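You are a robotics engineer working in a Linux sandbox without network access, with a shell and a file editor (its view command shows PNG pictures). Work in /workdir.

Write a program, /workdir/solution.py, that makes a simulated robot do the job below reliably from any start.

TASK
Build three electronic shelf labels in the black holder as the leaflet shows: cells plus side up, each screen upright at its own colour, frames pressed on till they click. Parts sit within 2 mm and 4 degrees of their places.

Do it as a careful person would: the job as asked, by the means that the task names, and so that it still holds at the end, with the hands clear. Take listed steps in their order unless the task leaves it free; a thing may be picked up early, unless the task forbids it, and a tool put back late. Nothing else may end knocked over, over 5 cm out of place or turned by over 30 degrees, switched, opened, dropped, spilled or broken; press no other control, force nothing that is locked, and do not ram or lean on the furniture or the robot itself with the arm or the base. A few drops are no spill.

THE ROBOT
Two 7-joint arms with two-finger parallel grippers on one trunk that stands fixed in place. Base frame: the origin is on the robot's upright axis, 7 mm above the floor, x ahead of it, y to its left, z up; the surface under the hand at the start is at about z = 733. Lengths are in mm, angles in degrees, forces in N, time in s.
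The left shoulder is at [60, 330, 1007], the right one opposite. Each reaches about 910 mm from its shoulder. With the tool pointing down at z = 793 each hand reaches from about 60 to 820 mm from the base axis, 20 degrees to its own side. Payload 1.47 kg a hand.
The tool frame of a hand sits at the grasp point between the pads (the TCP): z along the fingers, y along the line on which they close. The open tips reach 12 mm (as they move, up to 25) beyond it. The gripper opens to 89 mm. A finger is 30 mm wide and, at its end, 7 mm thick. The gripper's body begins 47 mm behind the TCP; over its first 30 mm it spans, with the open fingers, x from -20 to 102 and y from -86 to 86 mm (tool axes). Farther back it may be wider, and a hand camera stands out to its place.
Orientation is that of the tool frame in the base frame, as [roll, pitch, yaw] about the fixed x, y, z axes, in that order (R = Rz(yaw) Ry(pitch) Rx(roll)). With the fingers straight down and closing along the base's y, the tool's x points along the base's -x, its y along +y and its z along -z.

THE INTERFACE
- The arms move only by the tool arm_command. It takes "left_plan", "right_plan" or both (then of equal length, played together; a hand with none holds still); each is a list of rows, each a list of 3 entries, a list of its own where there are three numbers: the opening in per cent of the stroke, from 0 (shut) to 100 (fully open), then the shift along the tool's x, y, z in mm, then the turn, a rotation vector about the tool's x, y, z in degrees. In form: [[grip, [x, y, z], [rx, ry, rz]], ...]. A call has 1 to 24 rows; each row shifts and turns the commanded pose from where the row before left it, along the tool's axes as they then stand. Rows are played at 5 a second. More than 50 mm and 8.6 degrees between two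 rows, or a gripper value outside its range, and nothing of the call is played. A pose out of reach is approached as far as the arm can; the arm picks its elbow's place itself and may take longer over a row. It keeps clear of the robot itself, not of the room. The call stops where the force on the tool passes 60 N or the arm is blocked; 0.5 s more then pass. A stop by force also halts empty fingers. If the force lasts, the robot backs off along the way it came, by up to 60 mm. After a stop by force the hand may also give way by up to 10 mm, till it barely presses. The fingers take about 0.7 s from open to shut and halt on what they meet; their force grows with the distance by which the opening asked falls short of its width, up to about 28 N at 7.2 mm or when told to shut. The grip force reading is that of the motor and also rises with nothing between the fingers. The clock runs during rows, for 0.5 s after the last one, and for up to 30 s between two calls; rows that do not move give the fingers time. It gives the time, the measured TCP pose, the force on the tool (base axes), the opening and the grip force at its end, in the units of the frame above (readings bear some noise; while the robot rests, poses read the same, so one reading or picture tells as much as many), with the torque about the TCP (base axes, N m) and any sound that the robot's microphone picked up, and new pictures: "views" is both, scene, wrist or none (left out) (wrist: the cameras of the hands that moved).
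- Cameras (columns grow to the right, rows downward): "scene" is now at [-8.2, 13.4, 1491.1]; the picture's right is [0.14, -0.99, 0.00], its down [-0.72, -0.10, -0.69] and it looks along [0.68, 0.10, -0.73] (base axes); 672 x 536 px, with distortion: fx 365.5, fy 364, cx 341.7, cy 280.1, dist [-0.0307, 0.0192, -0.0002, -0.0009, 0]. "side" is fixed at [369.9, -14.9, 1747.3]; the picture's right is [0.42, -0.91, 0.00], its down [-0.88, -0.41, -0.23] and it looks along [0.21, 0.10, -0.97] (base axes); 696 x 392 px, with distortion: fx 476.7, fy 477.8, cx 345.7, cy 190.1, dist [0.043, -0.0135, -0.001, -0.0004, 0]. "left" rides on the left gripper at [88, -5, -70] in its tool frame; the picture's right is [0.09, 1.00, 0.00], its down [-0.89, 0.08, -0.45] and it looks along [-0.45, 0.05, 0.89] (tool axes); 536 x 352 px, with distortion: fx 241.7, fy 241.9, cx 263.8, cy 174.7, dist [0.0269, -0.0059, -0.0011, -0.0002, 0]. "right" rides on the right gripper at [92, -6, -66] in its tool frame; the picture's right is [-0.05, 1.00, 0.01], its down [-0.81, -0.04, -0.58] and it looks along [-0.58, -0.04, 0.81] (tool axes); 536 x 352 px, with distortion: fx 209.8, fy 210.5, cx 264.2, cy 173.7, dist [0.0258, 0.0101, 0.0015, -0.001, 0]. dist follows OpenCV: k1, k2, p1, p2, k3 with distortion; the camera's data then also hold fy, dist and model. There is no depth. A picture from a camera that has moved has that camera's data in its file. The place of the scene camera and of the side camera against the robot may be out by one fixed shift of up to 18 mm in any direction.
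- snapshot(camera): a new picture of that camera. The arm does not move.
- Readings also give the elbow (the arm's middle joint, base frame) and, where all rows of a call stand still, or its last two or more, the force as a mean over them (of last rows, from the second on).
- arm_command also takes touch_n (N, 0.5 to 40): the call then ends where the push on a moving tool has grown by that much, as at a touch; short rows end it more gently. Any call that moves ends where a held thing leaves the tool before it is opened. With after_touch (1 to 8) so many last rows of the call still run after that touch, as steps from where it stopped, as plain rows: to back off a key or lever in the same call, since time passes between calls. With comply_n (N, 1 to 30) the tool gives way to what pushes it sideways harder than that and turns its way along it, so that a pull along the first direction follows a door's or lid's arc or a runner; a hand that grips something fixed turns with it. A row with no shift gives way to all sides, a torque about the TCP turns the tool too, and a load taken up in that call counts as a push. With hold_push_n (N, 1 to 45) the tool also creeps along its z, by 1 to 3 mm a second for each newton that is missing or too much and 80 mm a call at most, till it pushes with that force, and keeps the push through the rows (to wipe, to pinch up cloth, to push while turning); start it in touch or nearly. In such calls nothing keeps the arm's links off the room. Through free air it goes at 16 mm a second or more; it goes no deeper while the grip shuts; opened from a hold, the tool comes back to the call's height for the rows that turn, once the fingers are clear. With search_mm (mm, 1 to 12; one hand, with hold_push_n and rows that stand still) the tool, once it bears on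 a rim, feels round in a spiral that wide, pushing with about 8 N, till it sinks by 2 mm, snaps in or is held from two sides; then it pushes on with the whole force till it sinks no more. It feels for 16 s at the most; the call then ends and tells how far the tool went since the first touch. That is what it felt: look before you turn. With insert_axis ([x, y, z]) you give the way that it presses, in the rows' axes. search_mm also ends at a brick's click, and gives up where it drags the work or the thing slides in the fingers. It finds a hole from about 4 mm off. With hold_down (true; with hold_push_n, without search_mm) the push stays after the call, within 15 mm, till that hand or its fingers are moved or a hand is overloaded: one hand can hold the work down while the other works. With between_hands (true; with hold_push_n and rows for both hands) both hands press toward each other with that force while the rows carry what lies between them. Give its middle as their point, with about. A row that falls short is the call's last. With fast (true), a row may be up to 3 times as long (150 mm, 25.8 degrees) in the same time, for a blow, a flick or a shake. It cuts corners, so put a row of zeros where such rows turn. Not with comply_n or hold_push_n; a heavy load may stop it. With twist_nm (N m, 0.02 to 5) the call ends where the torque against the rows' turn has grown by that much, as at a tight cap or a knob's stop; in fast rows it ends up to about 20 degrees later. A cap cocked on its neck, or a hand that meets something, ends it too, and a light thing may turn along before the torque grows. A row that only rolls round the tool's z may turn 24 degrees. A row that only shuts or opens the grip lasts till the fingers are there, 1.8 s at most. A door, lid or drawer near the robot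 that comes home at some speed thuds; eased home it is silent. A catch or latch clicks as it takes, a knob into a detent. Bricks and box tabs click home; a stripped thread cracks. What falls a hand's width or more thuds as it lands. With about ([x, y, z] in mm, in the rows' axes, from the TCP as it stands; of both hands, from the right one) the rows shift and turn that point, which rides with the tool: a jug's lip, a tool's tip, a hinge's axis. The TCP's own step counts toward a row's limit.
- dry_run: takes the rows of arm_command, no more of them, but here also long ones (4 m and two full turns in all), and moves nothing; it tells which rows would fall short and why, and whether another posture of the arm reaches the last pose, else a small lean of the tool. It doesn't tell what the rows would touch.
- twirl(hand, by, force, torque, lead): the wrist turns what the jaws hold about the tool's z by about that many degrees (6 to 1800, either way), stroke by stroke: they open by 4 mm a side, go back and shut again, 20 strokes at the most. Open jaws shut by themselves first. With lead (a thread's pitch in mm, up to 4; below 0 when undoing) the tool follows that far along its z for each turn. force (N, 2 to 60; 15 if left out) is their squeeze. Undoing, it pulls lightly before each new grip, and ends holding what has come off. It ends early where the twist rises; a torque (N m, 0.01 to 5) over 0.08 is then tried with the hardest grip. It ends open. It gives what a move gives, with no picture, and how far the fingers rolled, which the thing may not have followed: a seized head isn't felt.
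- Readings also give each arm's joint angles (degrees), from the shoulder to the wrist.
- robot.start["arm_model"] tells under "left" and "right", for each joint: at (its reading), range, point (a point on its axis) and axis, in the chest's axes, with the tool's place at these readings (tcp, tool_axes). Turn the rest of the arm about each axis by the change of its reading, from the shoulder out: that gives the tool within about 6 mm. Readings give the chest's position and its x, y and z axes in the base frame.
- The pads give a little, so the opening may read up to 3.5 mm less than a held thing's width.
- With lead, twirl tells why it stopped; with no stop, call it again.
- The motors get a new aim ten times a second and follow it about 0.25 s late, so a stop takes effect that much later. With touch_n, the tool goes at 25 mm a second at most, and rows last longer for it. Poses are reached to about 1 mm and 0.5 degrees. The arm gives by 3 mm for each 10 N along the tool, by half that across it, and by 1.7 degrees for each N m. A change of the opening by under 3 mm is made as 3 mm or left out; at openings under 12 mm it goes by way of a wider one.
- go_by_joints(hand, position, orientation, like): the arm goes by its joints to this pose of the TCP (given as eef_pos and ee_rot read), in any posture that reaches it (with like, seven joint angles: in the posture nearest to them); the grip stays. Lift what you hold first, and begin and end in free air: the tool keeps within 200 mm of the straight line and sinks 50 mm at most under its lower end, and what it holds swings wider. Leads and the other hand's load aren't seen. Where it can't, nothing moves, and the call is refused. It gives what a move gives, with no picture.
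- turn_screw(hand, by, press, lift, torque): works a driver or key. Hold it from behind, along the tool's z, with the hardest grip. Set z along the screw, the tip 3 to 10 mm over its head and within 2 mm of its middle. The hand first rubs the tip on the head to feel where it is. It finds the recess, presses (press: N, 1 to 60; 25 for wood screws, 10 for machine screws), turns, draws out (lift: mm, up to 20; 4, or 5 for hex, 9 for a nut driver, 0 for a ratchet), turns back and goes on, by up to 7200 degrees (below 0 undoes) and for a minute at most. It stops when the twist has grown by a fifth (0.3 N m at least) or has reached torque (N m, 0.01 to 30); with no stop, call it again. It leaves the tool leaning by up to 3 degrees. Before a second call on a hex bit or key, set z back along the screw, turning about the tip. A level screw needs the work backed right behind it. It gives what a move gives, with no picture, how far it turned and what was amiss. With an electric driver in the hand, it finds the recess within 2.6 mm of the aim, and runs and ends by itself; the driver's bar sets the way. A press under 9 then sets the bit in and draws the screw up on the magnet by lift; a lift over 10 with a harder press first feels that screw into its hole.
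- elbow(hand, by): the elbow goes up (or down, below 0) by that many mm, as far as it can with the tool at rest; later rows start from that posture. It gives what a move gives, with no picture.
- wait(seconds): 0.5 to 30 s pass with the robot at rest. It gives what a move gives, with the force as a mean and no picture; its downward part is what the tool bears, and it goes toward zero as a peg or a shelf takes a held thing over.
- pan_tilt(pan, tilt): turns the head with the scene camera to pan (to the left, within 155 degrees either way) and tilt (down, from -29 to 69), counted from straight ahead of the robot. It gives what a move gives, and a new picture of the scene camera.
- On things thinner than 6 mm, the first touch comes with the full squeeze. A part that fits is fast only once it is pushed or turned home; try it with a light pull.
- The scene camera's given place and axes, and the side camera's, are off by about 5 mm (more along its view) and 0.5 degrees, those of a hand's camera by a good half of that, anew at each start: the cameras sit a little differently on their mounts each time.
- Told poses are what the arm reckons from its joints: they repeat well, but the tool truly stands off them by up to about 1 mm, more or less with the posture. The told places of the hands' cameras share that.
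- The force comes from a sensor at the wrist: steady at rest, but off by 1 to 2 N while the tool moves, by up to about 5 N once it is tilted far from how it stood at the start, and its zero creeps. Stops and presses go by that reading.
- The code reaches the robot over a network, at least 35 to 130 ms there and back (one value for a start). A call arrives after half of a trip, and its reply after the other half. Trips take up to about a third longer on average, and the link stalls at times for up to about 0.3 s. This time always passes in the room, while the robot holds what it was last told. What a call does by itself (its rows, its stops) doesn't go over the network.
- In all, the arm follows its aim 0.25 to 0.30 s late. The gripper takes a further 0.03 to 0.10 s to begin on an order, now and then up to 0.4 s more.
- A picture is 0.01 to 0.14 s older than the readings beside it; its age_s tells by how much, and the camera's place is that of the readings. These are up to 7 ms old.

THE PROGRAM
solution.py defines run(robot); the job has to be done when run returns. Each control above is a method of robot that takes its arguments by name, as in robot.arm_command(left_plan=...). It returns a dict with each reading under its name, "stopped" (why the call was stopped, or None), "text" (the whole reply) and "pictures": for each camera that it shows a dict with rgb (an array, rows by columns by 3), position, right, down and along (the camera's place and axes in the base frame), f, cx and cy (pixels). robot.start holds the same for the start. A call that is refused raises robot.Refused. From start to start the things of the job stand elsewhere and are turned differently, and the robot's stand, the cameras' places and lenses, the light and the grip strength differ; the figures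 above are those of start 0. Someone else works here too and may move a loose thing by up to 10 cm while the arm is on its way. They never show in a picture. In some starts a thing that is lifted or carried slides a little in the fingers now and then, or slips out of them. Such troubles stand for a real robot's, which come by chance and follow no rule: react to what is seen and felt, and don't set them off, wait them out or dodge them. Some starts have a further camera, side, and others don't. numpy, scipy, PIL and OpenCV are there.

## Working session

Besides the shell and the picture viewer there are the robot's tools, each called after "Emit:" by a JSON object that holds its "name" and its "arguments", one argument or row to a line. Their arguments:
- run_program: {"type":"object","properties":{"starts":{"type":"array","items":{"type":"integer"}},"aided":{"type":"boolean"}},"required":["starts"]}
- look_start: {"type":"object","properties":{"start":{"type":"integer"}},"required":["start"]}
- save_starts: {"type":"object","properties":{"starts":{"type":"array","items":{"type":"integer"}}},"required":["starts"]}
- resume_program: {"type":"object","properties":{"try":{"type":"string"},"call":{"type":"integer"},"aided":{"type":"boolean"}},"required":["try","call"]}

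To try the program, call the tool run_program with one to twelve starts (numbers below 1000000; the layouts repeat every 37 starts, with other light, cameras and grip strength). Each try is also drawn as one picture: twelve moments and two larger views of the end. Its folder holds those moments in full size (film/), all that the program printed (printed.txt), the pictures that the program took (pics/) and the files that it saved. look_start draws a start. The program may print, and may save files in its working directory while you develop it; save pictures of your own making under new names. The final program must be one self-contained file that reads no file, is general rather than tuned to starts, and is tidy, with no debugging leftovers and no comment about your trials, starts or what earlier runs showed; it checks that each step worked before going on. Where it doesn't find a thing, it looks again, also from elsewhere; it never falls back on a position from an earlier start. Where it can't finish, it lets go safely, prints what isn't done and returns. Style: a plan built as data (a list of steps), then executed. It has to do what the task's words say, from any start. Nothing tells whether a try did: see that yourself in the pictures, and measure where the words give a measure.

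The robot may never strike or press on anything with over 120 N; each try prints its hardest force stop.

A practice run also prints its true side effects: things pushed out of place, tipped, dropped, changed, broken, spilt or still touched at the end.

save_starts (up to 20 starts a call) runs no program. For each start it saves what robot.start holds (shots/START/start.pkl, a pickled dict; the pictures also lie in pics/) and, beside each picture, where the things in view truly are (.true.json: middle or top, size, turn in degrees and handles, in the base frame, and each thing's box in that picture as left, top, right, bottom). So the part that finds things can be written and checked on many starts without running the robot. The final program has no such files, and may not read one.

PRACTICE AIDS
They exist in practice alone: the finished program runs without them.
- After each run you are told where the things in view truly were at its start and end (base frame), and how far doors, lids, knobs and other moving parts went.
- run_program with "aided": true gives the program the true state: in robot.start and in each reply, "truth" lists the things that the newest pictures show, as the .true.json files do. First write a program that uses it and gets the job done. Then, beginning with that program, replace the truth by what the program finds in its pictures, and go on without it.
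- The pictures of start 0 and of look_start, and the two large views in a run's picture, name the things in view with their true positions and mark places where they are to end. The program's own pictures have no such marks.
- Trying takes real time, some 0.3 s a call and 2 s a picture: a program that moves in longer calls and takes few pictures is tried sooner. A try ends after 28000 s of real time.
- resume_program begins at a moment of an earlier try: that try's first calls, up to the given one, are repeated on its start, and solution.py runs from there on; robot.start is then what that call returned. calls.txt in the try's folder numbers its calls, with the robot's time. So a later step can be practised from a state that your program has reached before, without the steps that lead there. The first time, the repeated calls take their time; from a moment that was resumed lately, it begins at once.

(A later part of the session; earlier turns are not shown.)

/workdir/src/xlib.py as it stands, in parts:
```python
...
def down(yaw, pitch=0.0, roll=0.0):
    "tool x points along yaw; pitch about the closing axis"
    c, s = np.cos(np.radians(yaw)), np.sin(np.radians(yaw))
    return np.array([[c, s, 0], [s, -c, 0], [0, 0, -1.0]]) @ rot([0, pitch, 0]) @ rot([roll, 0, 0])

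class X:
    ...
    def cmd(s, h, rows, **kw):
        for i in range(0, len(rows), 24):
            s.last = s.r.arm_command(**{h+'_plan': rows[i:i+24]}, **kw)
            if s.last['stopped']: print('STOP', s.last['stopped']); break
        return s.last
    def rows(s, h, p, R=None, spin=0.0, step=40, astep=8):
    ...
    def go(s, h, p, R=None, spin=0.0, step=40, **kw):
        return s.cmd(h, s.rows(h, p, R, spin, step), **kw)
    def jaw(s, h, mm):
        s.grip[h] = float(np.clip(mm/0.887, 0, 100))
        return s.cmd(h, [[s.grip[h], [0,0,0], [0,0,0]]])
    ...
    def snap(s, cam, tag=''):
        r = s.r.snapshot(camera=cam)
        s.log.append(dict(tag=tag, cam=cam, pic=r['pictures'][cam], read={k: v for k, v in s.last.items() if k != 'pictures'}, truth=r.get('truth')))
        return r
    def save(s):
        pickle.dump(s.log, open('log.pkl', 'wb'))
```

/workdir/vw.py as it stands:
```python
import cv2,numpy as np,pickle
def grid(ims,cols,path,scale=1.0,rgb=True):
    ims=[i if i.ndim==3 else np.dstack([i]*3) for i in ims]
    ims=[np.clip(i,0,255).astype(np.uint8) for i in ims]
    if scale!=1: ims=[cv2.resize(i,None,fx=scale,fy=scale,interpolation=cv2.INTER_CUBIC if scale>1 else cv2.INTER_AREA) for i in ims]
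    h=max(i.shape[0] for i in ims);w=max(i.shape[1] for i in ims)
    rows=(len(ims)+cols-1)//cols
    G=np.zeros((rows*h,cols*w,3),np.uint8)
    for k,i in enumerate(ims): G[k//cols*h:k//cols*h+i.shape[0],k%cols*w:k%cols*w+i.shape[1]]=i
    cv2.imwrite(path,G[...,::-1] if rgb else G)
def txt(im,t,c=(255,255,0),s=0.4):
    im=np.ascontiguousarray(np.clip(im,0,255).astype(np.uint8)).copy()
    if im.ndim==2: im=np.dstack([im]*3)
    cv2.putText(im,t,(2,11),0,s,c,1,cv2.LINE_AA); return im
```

View /workdir/v/a.png

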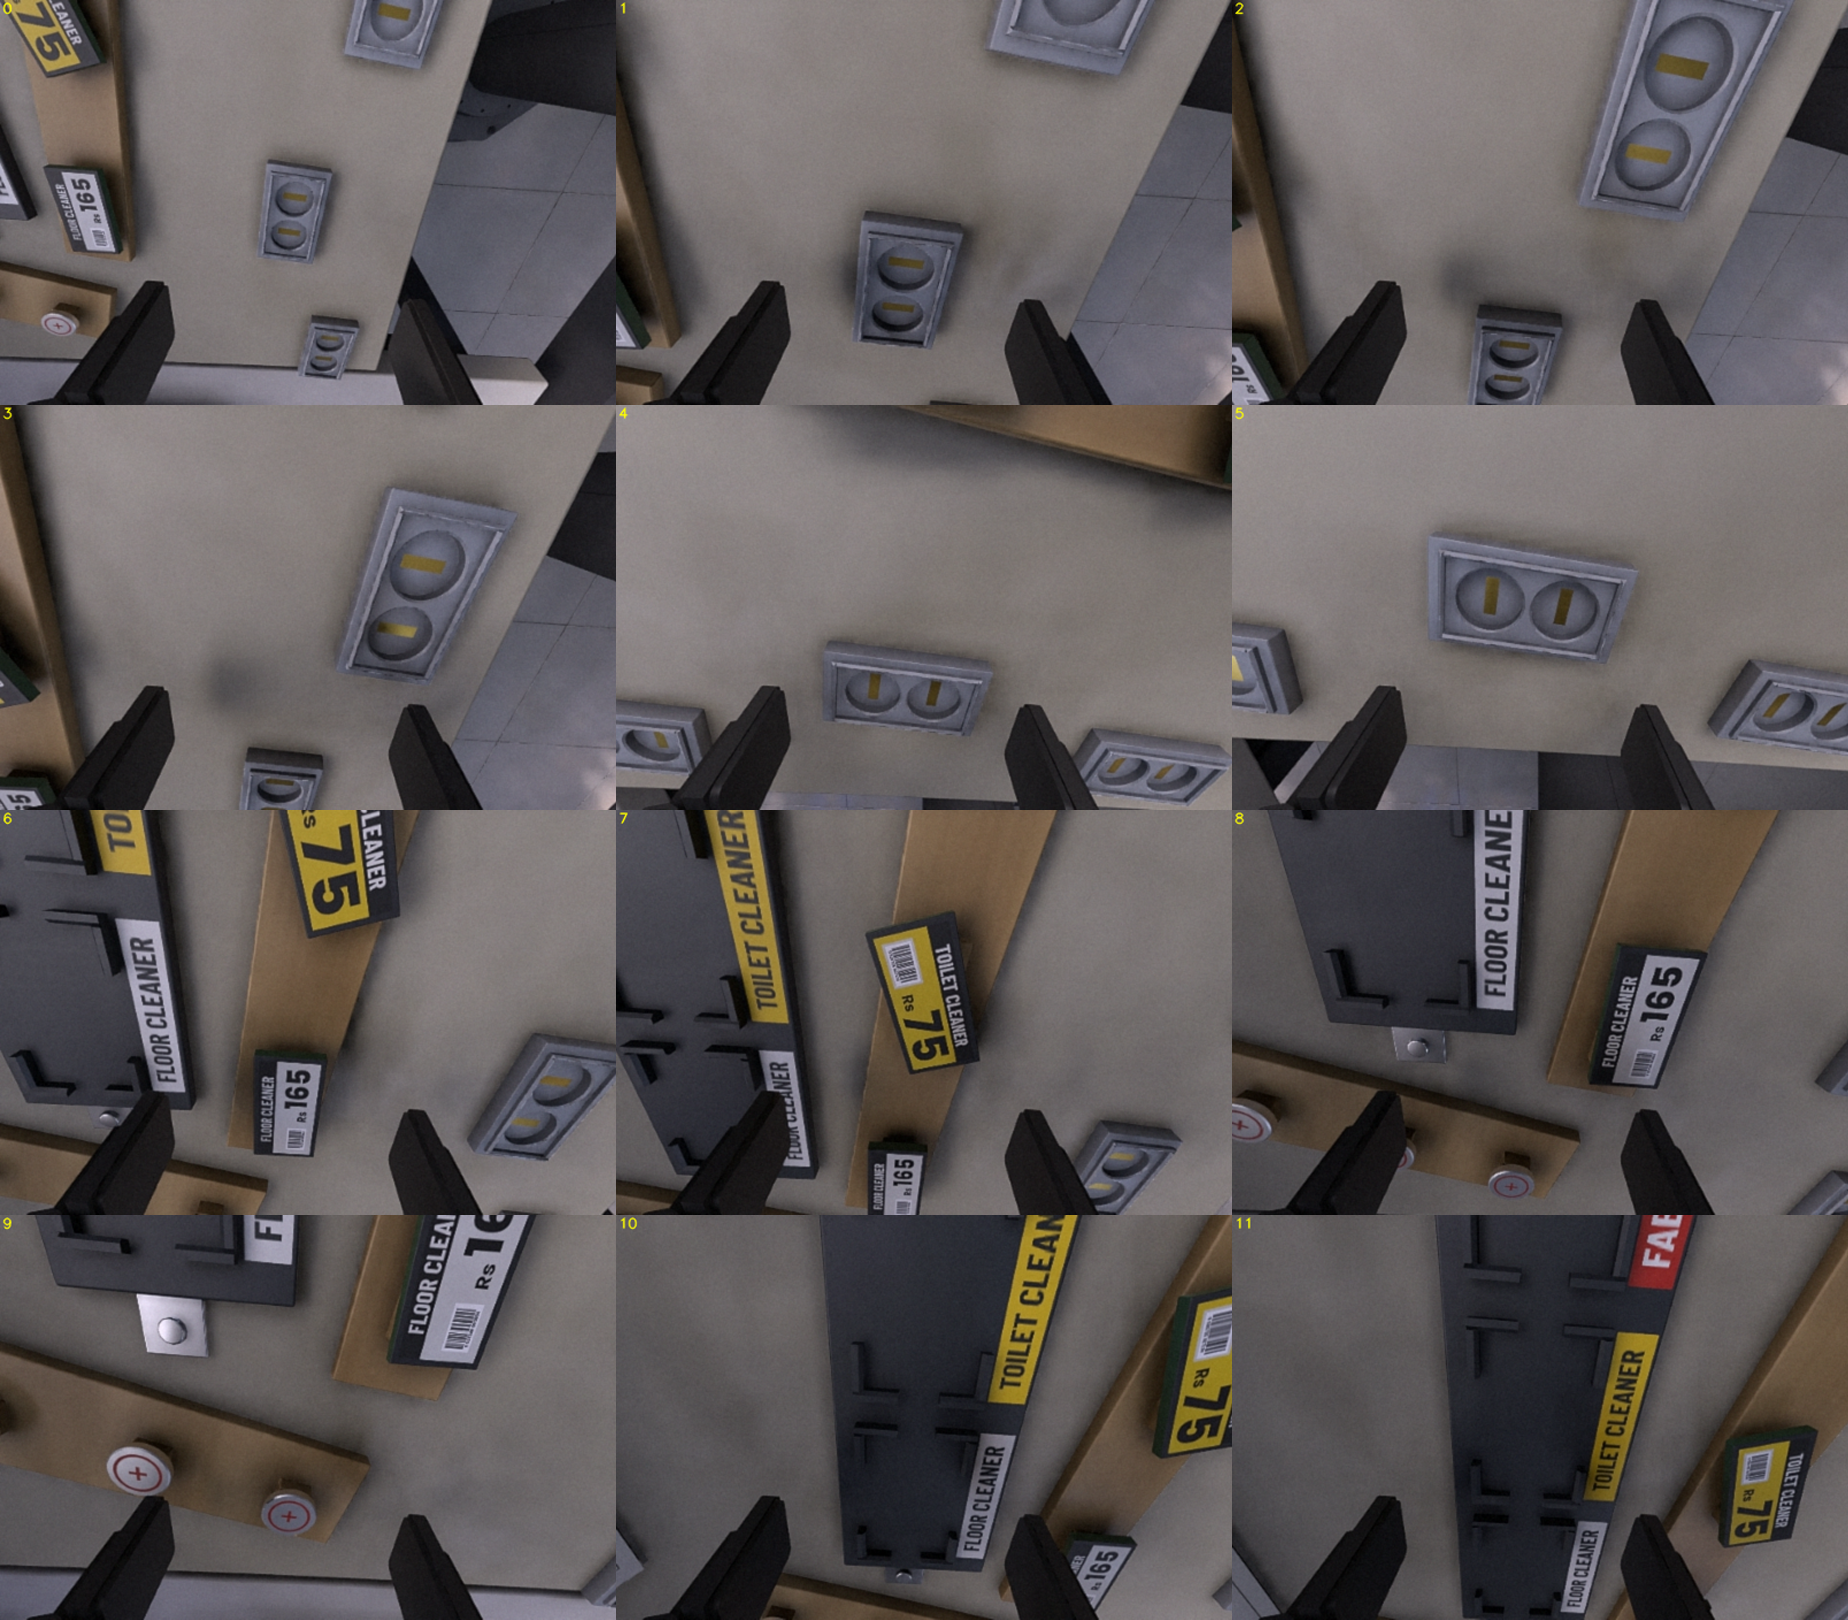

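View /workdir/v/b.png

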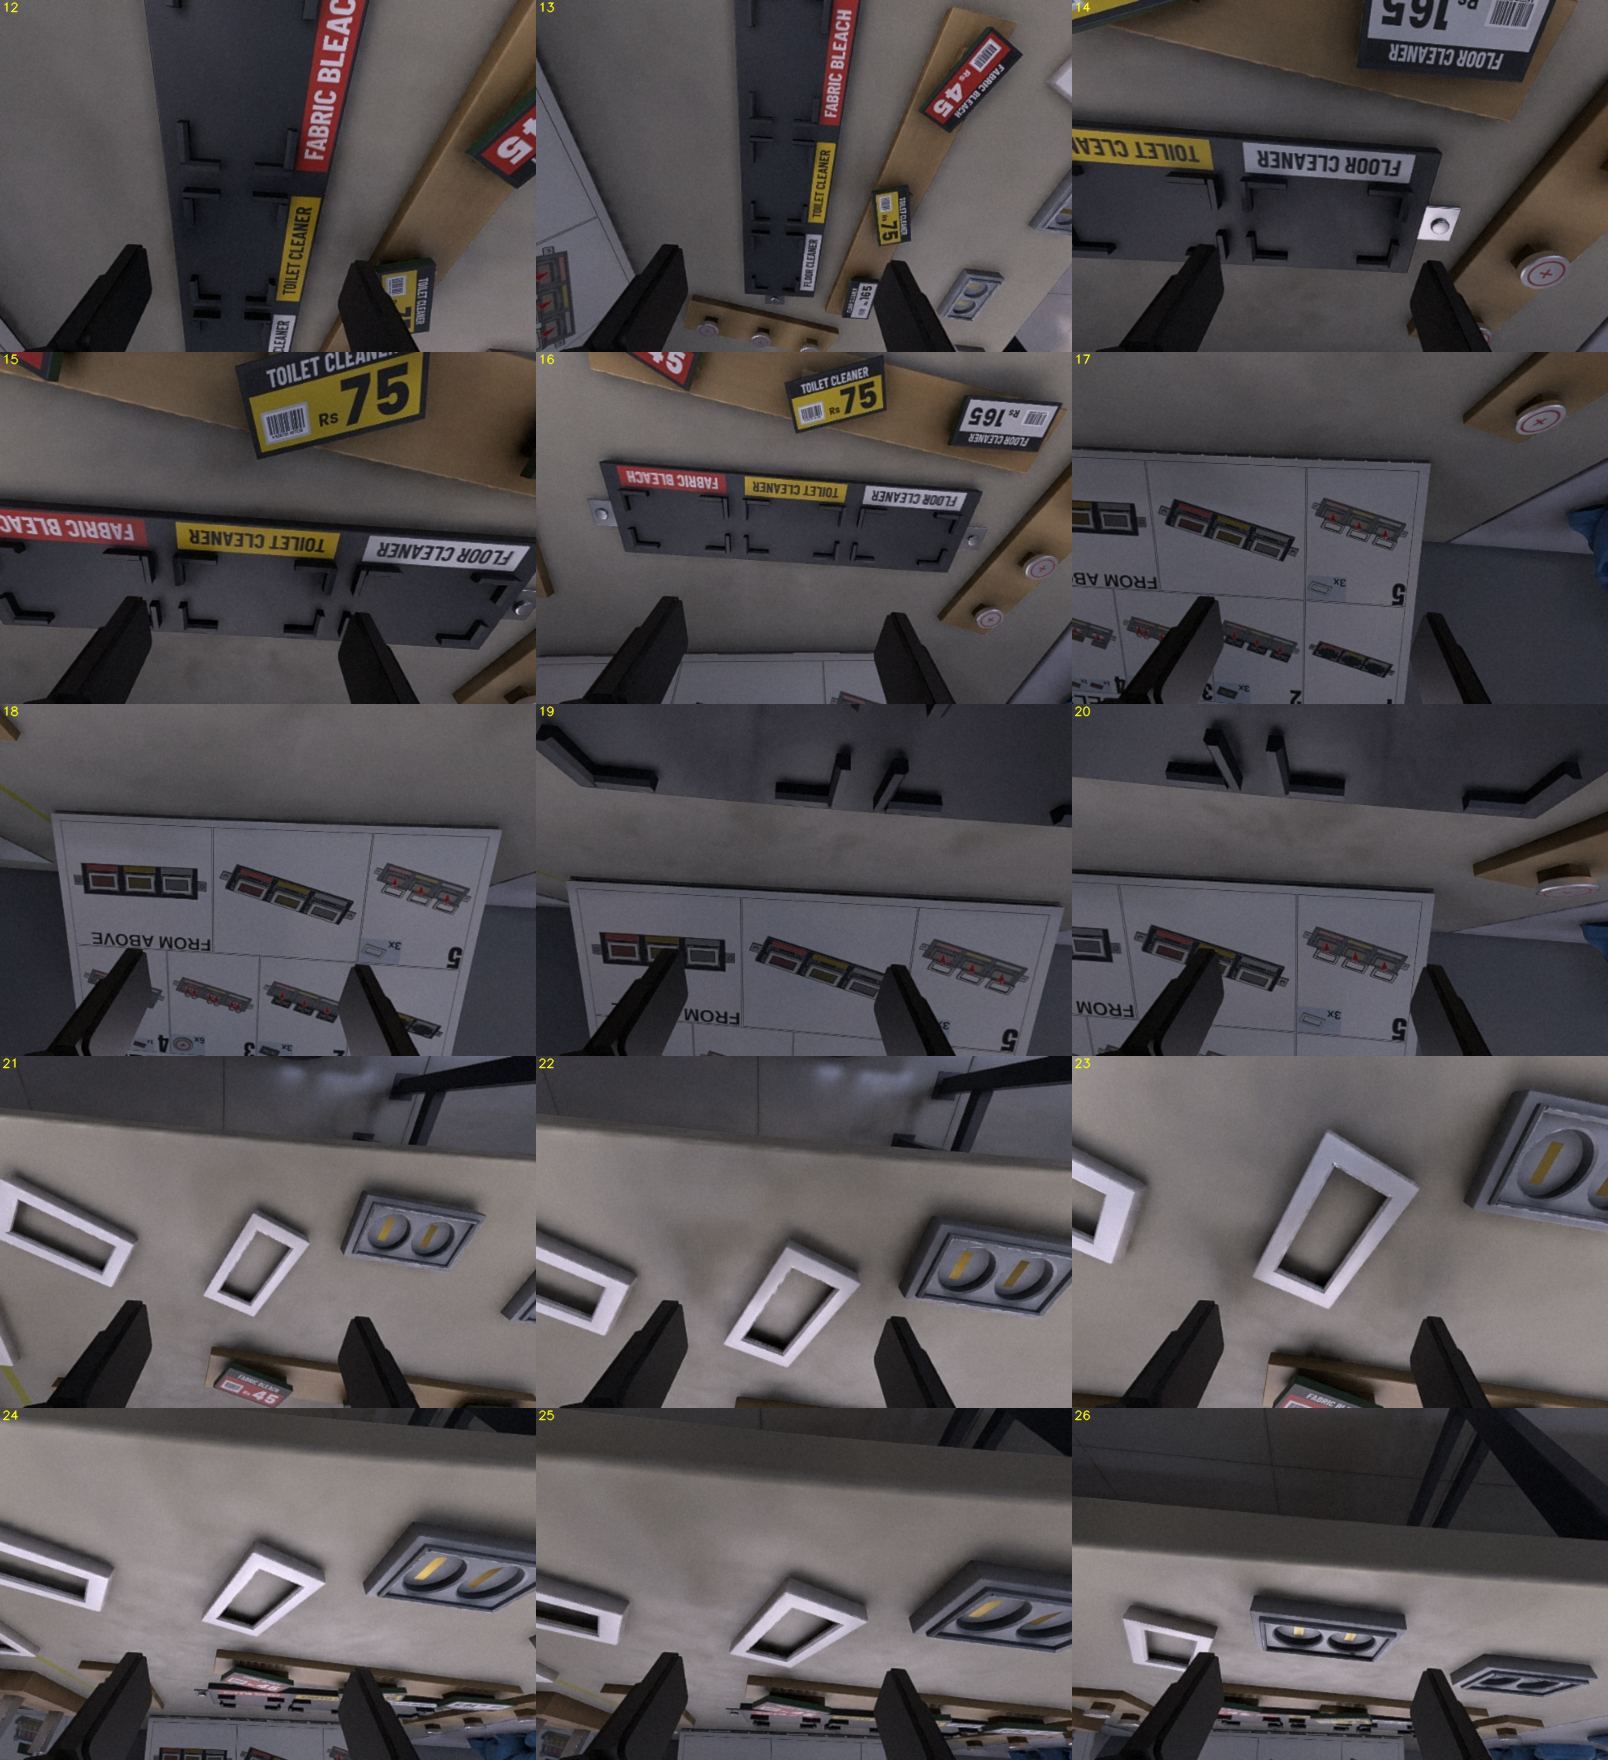

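```bash
cd /workdir; cat > geo.py <<'E'
import numpy as np,cv2,pickle
from scipy.spatial.transform import Rotation as Rot
from scipy.optimize import least_squares
from vw import *
class V:
    def __init__(s,l):
        p=l['pic'];s.rgb=p['rgb'];s.p0=np.array(p['position'],float)
        R=np.array([p['right'],p['down'],p['along']],float).T;u,_,vt=np.linalg.svd(R);s.R0=u@vt
        s.K=np.array([[p['f'],0,p['cx']],[0,p['fy'],p['cy']],[0,0,1]]);s.d=np.array(p['dist'],float);s.set(np.zeros(6));s.l=l
    def set(s,c): s.p=s.p0+s.R0@c[:3];s.R=s.R0@Rot.from_rotvec(np.radians(c[3:6])).as_matrix()
    def proj(s,P):
        q=(np.asarray(P,float)-s.p)@s.R;z=np.maximum(q[...,2],1);x=q[...,0]/z;y=q[...,1]/z;r=np.minimum(x*x+y*y,3);k=1+s.d[0]*r+s.d[1]*r*r
        xd=x*k+2*s.d[2]*x*y+s.d[3]*(r+2*x*x);yd=y*k+s.d[2]*(r+2*y*y)+2*s.d[3]*x*y
        return np.stack([s.K[0,0]*xd+s.K[0,2],s.K[1,1]*yd+s.K[1,2]],-1)
    def rays(s,uv):
        n=cv2.undistortPoints(np.array(uv,float).reshape(-1,1,2),s.K,s.d)[:,0];d=np.c_[n,np.ones(len(n))]@s.R.T
        return d/np.linalg.norm(d,axis=1)[:,None]
    def pts(s,c,yaw,w,h,res):
        a=np.radians(yaw);ex=np.array([np.cos(a),np.sin(a),0]);ey=np.array([-np.sin(a),np.cos(a),0])
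        u=(np.arange(int(w/res))+.5)*res-w/2;v=h/2-(np.arange(int(h/res))+.5)*res
        return np.array(c,float)+u[None,:,None]*ex+v[:,None,None]*ey
    def ortho(s,c,yaw,w,h,res):
        m=s.proj(s.pts(c,yaw,w,h,res)).astype(np.float32)
        return cv2.remap(s.rgb,m[...,0],m[...,1],cv2.INTER_CUBIC)
def ticks(im,res,step=5):
    im=np.ascontiguousarray(np.clip(im,0,255).astype(np.uint8));h,w=im.shape[:2]
    for x in np.arange(-200,201,step):
        for y in np.arange(-200,201,step):
            u=int(w/2+x/res);v=int(h/2-y/res)
            if 0<=u<w and 0<=v<h: cv2.circle(im,(u,v),2 if (x==0 or y==0) else 1,(0,255,0) if (x%(2*step)==0 and y%(2*step)==0) else (0,140,255),-1)
    return im
E
cat > t1.py <<'E'
from geo import *
L=[V(l) for l in pickle.load(open('runs/004_start0/log.pkl','rb'))[:27]]
sift=cv2.SIFT_create(contrastThreshold=0.03);F={}
ids=[0,6,7,8,9,10,11,12,13,14,15,16]
for i in ids:
    v=L[i];a=([640,30,745],-90,460,260,0.4);o=v.ortho(*a);P=v.pts(*a)
    m=cv2.erode((o.sum(2)>0).astype(np.uint8),np.ones((15,15)))
    k,d=sift.detectAndCompute(cv2.cvtColor(o,cv2.COLOR_RGB2GRAY),m);xy=np.array([q.pt for q in k])
    W=P[0,0]+xy[:,:1]*(P[0,1]-P[0,0])+xy[:,1:]*(P[1,0]-P[0,0]);F[i]=(v.proj(W),d,W)
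M=[]
for i in ids:
    for j in ids:
        if j<=i: continue
        D=np.linalg.norm(F[i][2][:,None]-F[j][2][None],axis=2)<15
        mm=cv2.BFMatcher().knnMatch(F[i][1],F[j][1],2,mask=D.astype(np.uint8))
        g=[(m[0].queryIdx,m[0].trainIdx) for m in mm if len(m)==2 and m[0].distance<0.5*m[1].distance and m[0].distance<120]
        if len(g)>8: g=np.array(g);M.append((i,j,F[i][0][g[:,0]],F[j][0][g[:,1]]))
def res(c):
    for v in L: v.set(c)
    r=[]
    for i,j,a,b in M:
        da=L[i].rays(a);db=L[j].rays(b);n=np.cross(da,db);n/=np.linalg.norm(n,axis=1)[:,None];r.append(n@(L[i].p-L[j].p))
    return np.r_[np.concatenate(r),c[:3]/3*.2,c[3:]/.3*.2]
print(np.median(abs(res(np.zeros(6)))))
s=least_squares(res,np.zeros(6),loss='cauchy',f_scale=0.3);print(s.x,np.median(abs(s.fun)),len(s.fun), L[14].R0@s.x[:3])
res(s.x)
for i,j,a,b in M:
    da=L[i].rays(a);db=L[j].rays(b);n=np.cross(da,db);t=np.einsum('ij,ij->i',np.cross(L[j].p-L[i].p,db),n)/(n*n).sum(1);P=L[i].p+t[:,None]*da
    e=(n/np.linalg.norm(n,axis=1)[:,None])@(L[i].p-L[j].p)
    hh=P[:,0]>635
    print(i,j,len(a),round(np.median(e),2),round(np.median(abs(e-np.median(e))),2),np.round(np.median(P[hh,2]),1) if hh.sum()>5 else None,np.round(np.median(P[~hh,2]),1) if (~hh).sum()>5 else None,end=' | ')
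np.save('cal0.npy',s.x)
E
python3 t1.py
```

```text
0.6997816634396328
[ 2.06877900e+00 -1.42270681e+01  2.27742480e+01 -1.98859787e-02
  4.62600396e-02 -3.02609206e-01] 0.12932906485699566 2305 [ -2.75120379   2.13284921 -26.706507  ]
0 6 33 -0.26 0.08 None 727.5 | 0 7 33 -0.14 0.06 None 727.5 | 0 8 13 -0.22 0.03 None 727.4 | 0 16 46 -0.33 0.1 None 727.4 | 6 7 73 0.04 0.05 715.9 727.3 | 6 8 62 -0.02 0.05 716.0 727.4 | 6 9 10 -0.18 0.12 None 727.5 | 6 10 51 0.2 0.05 716.0 727.3 | 6 11 22 0.32 0.05 716.2 727.5 | 6 14 73 -0.1 0.05 716.0 727.3 | 6 15 68 0.08 0.05 714.9 726.6 | 6 16 68 0.03 0.1 715.6 726.9 | 7 8 10 0.02 0.02 None 727.2 | 7 10 81 0.01 0.06 716.0 727.3 | 7 11 72 0.2 0.04 716.3 727.8 | 7 12 33 0.24 0.04 716.1 None | 7 13 17 0.21 0.11 715.5 726.6 | 7 14 62 -0.08 0.05 716.0 None | 7 15 105 -0.09 0.08 718.0 729.2 | 7 16 110 0.13 0.07 716.2 727.7 | 8 9 19 -0.17 0.04 None 727.5 | 8 10 17 0.05 0.07 715.6 727.1 | 8 14 76 0.06 0.06 715.7 726.9 | 8 15 34 -0.08 0.06 715.6 None | 8 16 34 0.14 0.09 716.1 727.6 | 9 14 36 0.09 0.03 None 727.7 | 9 16 14 0.02 0.09 None 727.8 | 10 11 60 0.23 0.05 715.6 727.0 | 10 12 26 0.12 0.04 715.7 None | 10 13 15 -0.4 0.09 716.2 727.5 | 10 14 50 -0.01 0.05 715.9 None | 10 15 62 -0.39 0.09 715.9 None | 10 16 54 -0.07 0.21 716.0 727.2 | 11 12 59 -0.12 0.05 716.3 727.7 | 11 13 26 -0.12 0.15 717.2 728.7 | 11 14 33 0.24 0.03 716.0 None | 11 15 58 -0.09 0.06 716.2 None | 11 16 40 0.16 0.11 716.3 None | 12 13 57 0.1 0.16 718.8 None | 12 14 23 0.19 0.08 715.9 None | 12 15 69 -0.05 0.06 716.2 None | 12 16 45 0.13 0.08 716.3 None | 13 15 48 -0.27 0.08 715.8 None | 13 16 52 -0.03 0.09 716.0 727.0 | 14 15 98 -0.03 0.06 715.5 None | 14 16 52 -0.12 0.09 715.7 727.7 | 15 16 100 -0.15 0.11 715.2 725.9 | 
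```

```bash
cd /workdir; cat > t2.py <<'E'
from geo import *
L=[V(l) for l in pickle.load(open('runs/004_start0/log.pkl','rb'))[:27]]
c=np.load('cal0.npy');c[:3]=L[14].R0.T@np.array([-2.75,2.13,-1.8])
for v in L: v.set(c)
def g(o,k=1.0,gm=1): return np.clip((o/255.)**gm*255*k,0,255)
if __name__=='__main__':
  a=([690,22,740.9],-90,330,90,0.2)
  grid([ticks(g(L[i].ortho(*a),1.6,0.7),0.2) for i in (16,13)],1,'v/a.png')
  ims=[]
  for i,cc,yw in ((3,[435,13],-95),(2,[435,13],-95),(5,[476,142],-94),(1,[476,142],-94)):
    ims.append(ticks(g(L[i].ortho(cc+[741],yw,84,56,0.1),1.6,1.2),0.1))
  grid(ims,2,'v/b.png')
E
python3 t2.py
```

```text
(no output)
```

View /workdir/v/a.png

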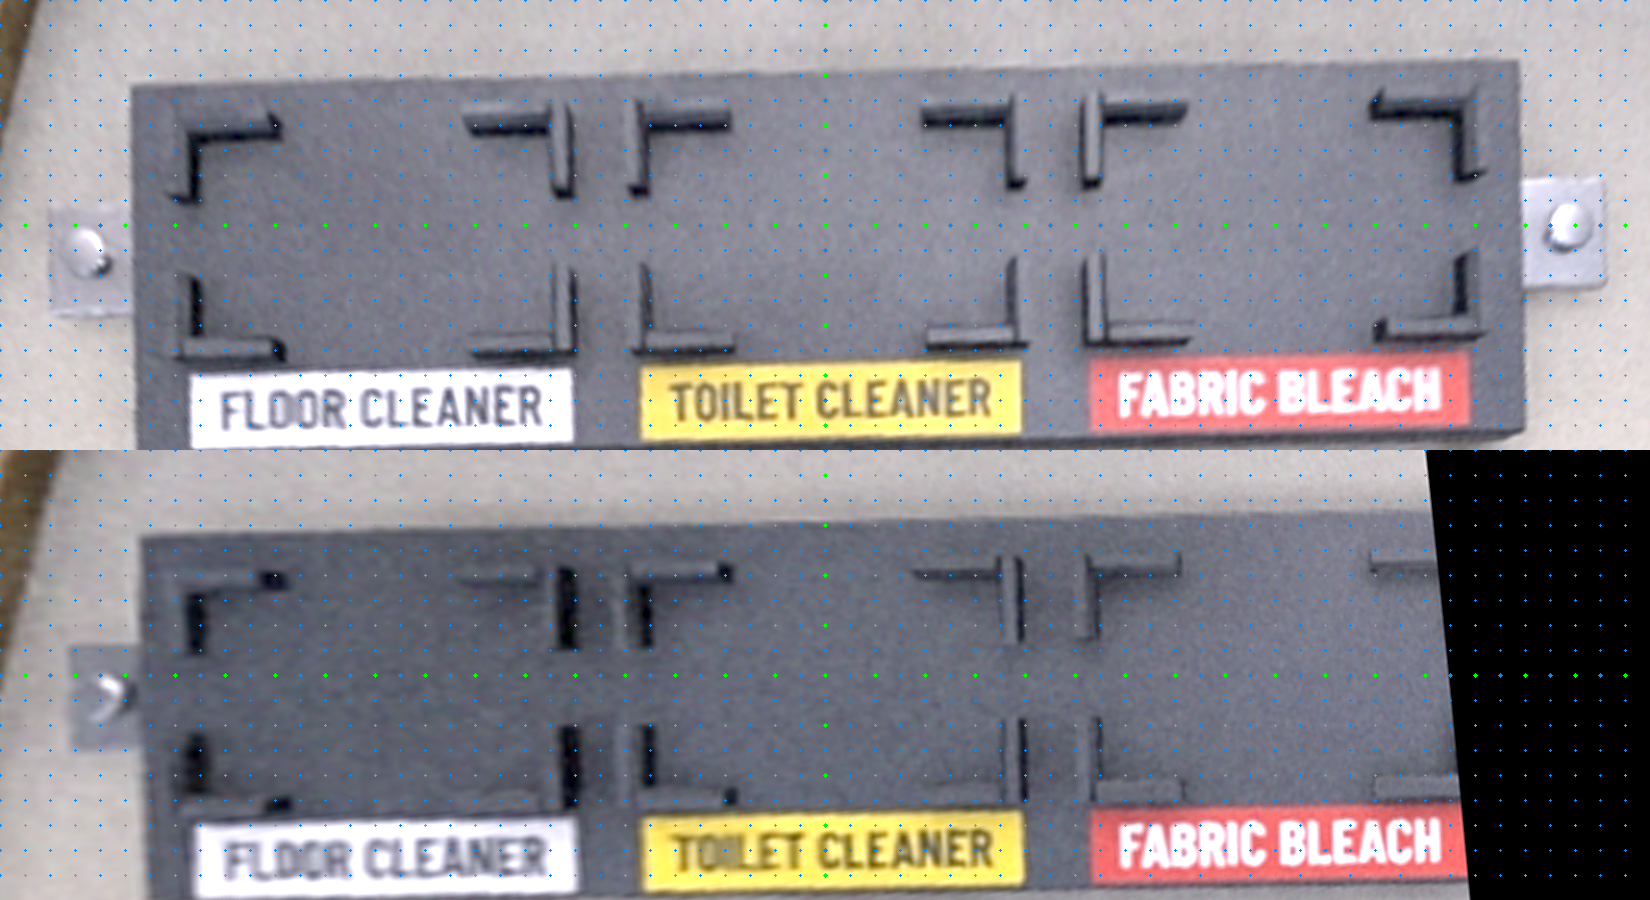

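View /workdir/v/b.png

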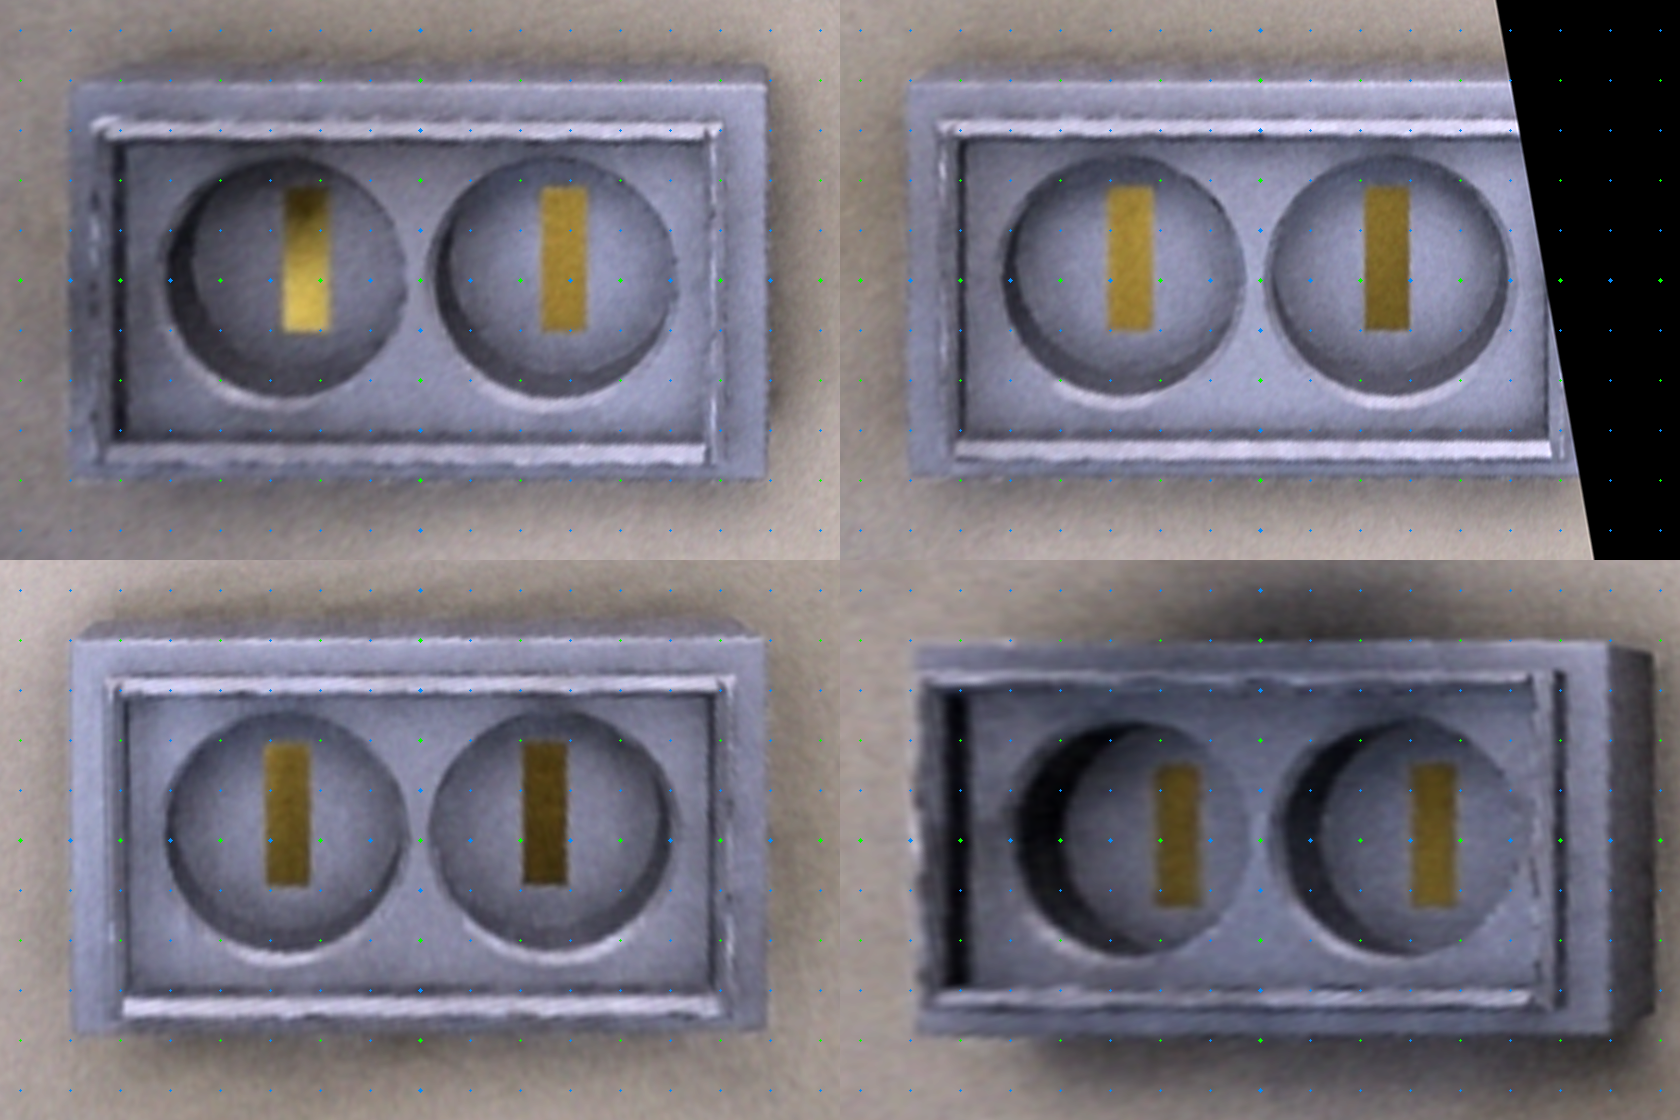

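```bash
cd /workdir; cat > src/x2.py <<'E'
def run(robot):
    x = X(robot); h='left'
    def sh(tag):
        L=x.last; print(tag, L['time_s'], L[h+'_eef_pos'], L[h+'_ee_rot'], L[h+'_wrist_force'], L[h+'_opening'], L[h+'_finger_force'])
    Z=[0,0,0]
    try:
        x.go('right', [400,-420,1000])
        x.go(h, [520,70,800], down(270), spin=90); sh('go')
        for i in range(3): x.cmd(h,[[100,Z,Z]]); sh('zero')
        for i in range(4): x.go(h,[520,70,800],down(270)); sh('fix')
        for i in range(6): x.cmd(h,[[100,[0.3,0,0],Z]]); sh('+.3x')
        for i in range(6): x.cmd(h,[[100,[-0.3,0,0],Z]]); sh('-.3x')
        for i in range(5): x.cmd(h,[[100,[0,0.3,0],Z]]); sh('+.3y')
        for i in range(5): x.cmd(h,[[100,[0,-0.3,0],Z]]); sh('-.3y')
        for i in range(5): x.cmd(h,[[100,[0,0,2],Z]]); sh('+2z')
        x.last=robot.wait(seconds=3); sh('wait')
        for w in (88.7,70,50,40,24,0):
            x.go(h,[520,70,766],down(270)); x.jaw(h,w); sh('jaw'); x.snap(h,'jaw')
            x.cmd(h,[[x.grip[h],[0,0,1],Z]]*24,touch_n=2); sh('touch')
            if w==0: print(x.last['text'][:300], list(x.last))
            x.cmd(h,[[x.grip[h],Z,Z]]*2); sh('rest')
        for i in range(4): x.cmd(h,[[0,[0,0,1],Z]]); sh('+1z')
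        for i in range(7): x.cmd(h,[[0,[0,0,-1],Z]]); sh('-1z')
        x.go(h,[520,70,800],down(270))
        r=robot.dry_run(left_plan=x.rows(h,[800,0,800],down(270))); print({k:v for k,v in r.items() if k not in('truth','pictures')})
    finally:
        x.save()
E
cat src/xlib.py src/x2.py > solution.py
```

```text
(no output)
```

Emit:
{"name": "run_program", "arguments": {
  "starts": [0],
  "aided": true
}}

```text
start 0: the program ran to its end; ended at 82 s after 80 calls; force stops 0; side effects: none; picture: runs/005_start0/film.png
truly, at the start (base frame, mm): label back shell middle [436.0, 273.0, 739.0], turned -94.0 degrees; coin cell middle [639.0, 241.0, 751.0], turned -93.0 degrees; coin cell middle [632.0, -212.0, 751.0], turned 102.0 degrees; white price screen middle [598.0, 144.0, 750.0], turned -89.0 degrees; label back shell middle [476.0, 142.0, 739.0], turned -94.0 degrees; coin cell middle [697.0, 224.0, 751.0], turned -95.0 degrees; coin cell middle [692.0, -214.0, 751.0], turned 70.0 degrees; yellow price screen middle [592.0, 39.0, 750.0], turned 109.0 degrees; label back shell middle [435.0, 13.0, 739.0], turned -95.0 degrees; coin cell middle [756.0, 208.0, 751.0], turned -113.0 degrees; coin cell middle [752.0, -220.0, 751.0], turned 95.0 degrees; red price screen middle [573.0, -68.0, 750.0], turned 64.0 degrees; label front frame middle [469.0, -77.0, 737.0], turned -25.0 degrees; label front frame middle [457.0, -189.0, 737.0], turned -119.0 degrees; label front frame middle [541.0, -272.0, 737.0], turned -4.0 degrees; sign post middle [671.0, -326.0, 810.0], turned -92.0 degrees
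truly, at the end (base frame, mm): label back shell middle [436.0, 273.0, 739.0], turned -94.0 degrees; coin cell middle [639.0, 241.0, 751.0], turned -93.0 degrees; coin cell middle [632.0, -212.0, 751.0], turned 102.0 degrees; white price screen middle [601.0, 144.0, 750.0], turned -89.0 degrees; label back shell middle [476.0, 142.0, 739.0], turned -94.0 degrees; coin cell middle [697.0, 224.0, 751.0], turned -95.0 degrees; coin cell middle [692.0, -214.0, 751.0], turned 70.0 degrees; yellow price screen middle [589.0, 38.0, 750.0], turned 103.0 degrees; label back shell middle [435.0, 13.0, 739.0], turned -95.0 degrees; coin cell middle [756.0, 208.0, 751.0], turned -113.0 degrees; coin cell middle [752.0, -220.0, 751.0], turned 95.0 degrees; red price screen middle [576.0, -68.0, 750.0], turned 64.0 degrees; label front frame middle [469.0, -77.0, 737.0], turned -25.0 degrees; label front frame middle [457.0, -189.0, 737.0], turned -119.0 degrees; label front frame middle [541.0, -272.0, 737.0], turned -4.0 degrees; screen board middle [592.0, 40.0, 740.0], turned -97.0 degrees
.2 [520.4, 70.4, 758.5] [180.0, 0.1, -90.1] [0.3, 0.4, 0.5] 23.9 0.0
rest 66.2 [520.4, 70.4, 758.5] [-179.9, 0.1, -90.1] [0.2, 0.3, 0.5] 23.9 0.0
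jaw 68.0 [519.8, 69.7, 766.1] [-179.9, 0.1, -90.1] [0.1, 0.4, 0.5] 0.0 22.4
STOP stopped in row 10 (left hand): the force on the tool changed by as much as was asked; the commanded pose now lies on the row's line, as far along as the tool got
touch 70.8 [520.0, 69.8, 757.9] [-179.9, 0.1, -90.1] [0.2, 0.2, 0.2] 0.0 22.4
time_s: 70.8
left_eef_pos: [520.0, 69.8, 757.9]
left_ee_rot: [-179.9, 0.1, -90.1]
left_wrist_force: [0.2, 0.2, 0.2]
left_moment: [-0.03, 0.03, 0.0]
left_opening: 0.0
left_finger_force: 22.4
left_joint angles: [62.6, 35.3, -34.8, 113.5, 30.4, 40.5, -81.2]
left_elbow: [181.1, 162.1, 1221.0]
right_eef_ ['stopped', 'text', 'time_s', 'left_eef_pos', 'left_ee_rot', 'left_wrist_force', 'left_moment', 'left_opening', 'left_finger_force', 'left_joint angles', 'left_elbow', 'right_eef_pos', 'right_ee_rot', 'right_wrist_force', 'right_moment', 'right_opening', 'right_finger_force', 'right_joint angles', 'right_elbow', "left joints allow a turn about the tool's z of", 'chest position', 'chest axes', 'head pan, tilt', 'stopped in row 10 (left hand)', 'truth', 'pictures']
rest 71.8 [520.0, 69.8, 757.9] [-179.9, 0.1, -90.1] [0.3, 0.2, 0.0] 0.0 22.4
+1z 72.6 [520.1, 69.8, 757.9] [-179.9, 0.0, -90.1] [-0.5, 0.5, 2.1] 0.0 22.7
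+1z 73.5 [520.1, 69.8, 757.8] [-179.9, 0.0, -90.1] [-1.4, 1.0, 4.8] 0.0 22.7
+1z 74.3 [520.1, 69.8, 757.8] [-179.9, 0.0, -90.1] [-2.4, 1.5, 6.9] 0.0 22.3
+1z 75.1 [520.1, 69.8, 757.8] [-179.9, 0.0, -90.1] [-3.3, 2.0, 9.2] 0.0 22.2
-1z 75.9 [520.1, 69.8, 757.8] [180.0, 0.0, -90.1] [-2.4, 1.5, 6.8] 0.0 23.2
-1z 76.8 [520.1, 69.8, 757.8] [-179.9, 0.0, -90.1] [-1.4, 1.1, 4.9] 0.0 22.6
-1z 77.6 [520.1, 69.8, 757.8] [-179.9, 0.0, -90.1] [-0.4, 0.7, 2.8] 0.0 22.8
-1z 78.4 [520.0, 69.8, 757.9] [-179.9, 0.0, -90.1] [0.3, 0.1, 0.5] 0.0 23.1
-1z 79.2 [520.1, 69.7, 758.7] [-179.9, 0.1, -90.1] [0.1, 0.2, -0.1] 0.0 22.8
-1z 80.0 [520.1, 69.7, 760.0] [-179.9, 0.1, -90.1] [0.3, 0.3, -0.3] 0.0 22.6
-1z 80.8 [520.0, 69.7, 760.8] [-179.9, 0.1, -90.1] [0.2, 0.4, -0.3] 0.0 22.6
{'stopped': None, 'text': 'left hand would fall short: row 6, 7, 8 (row 6: the arm is stretched; short by 17.0 mm and 0.0 degrees; no clear posture reaches the last pose from here)', 'left hand would fall short': 'row 6, 7, 8 (row 6: the arm is stretched; short by 17.0 mm and 0.0 degrees; no clear posture reaches the last pose from here)'}
```

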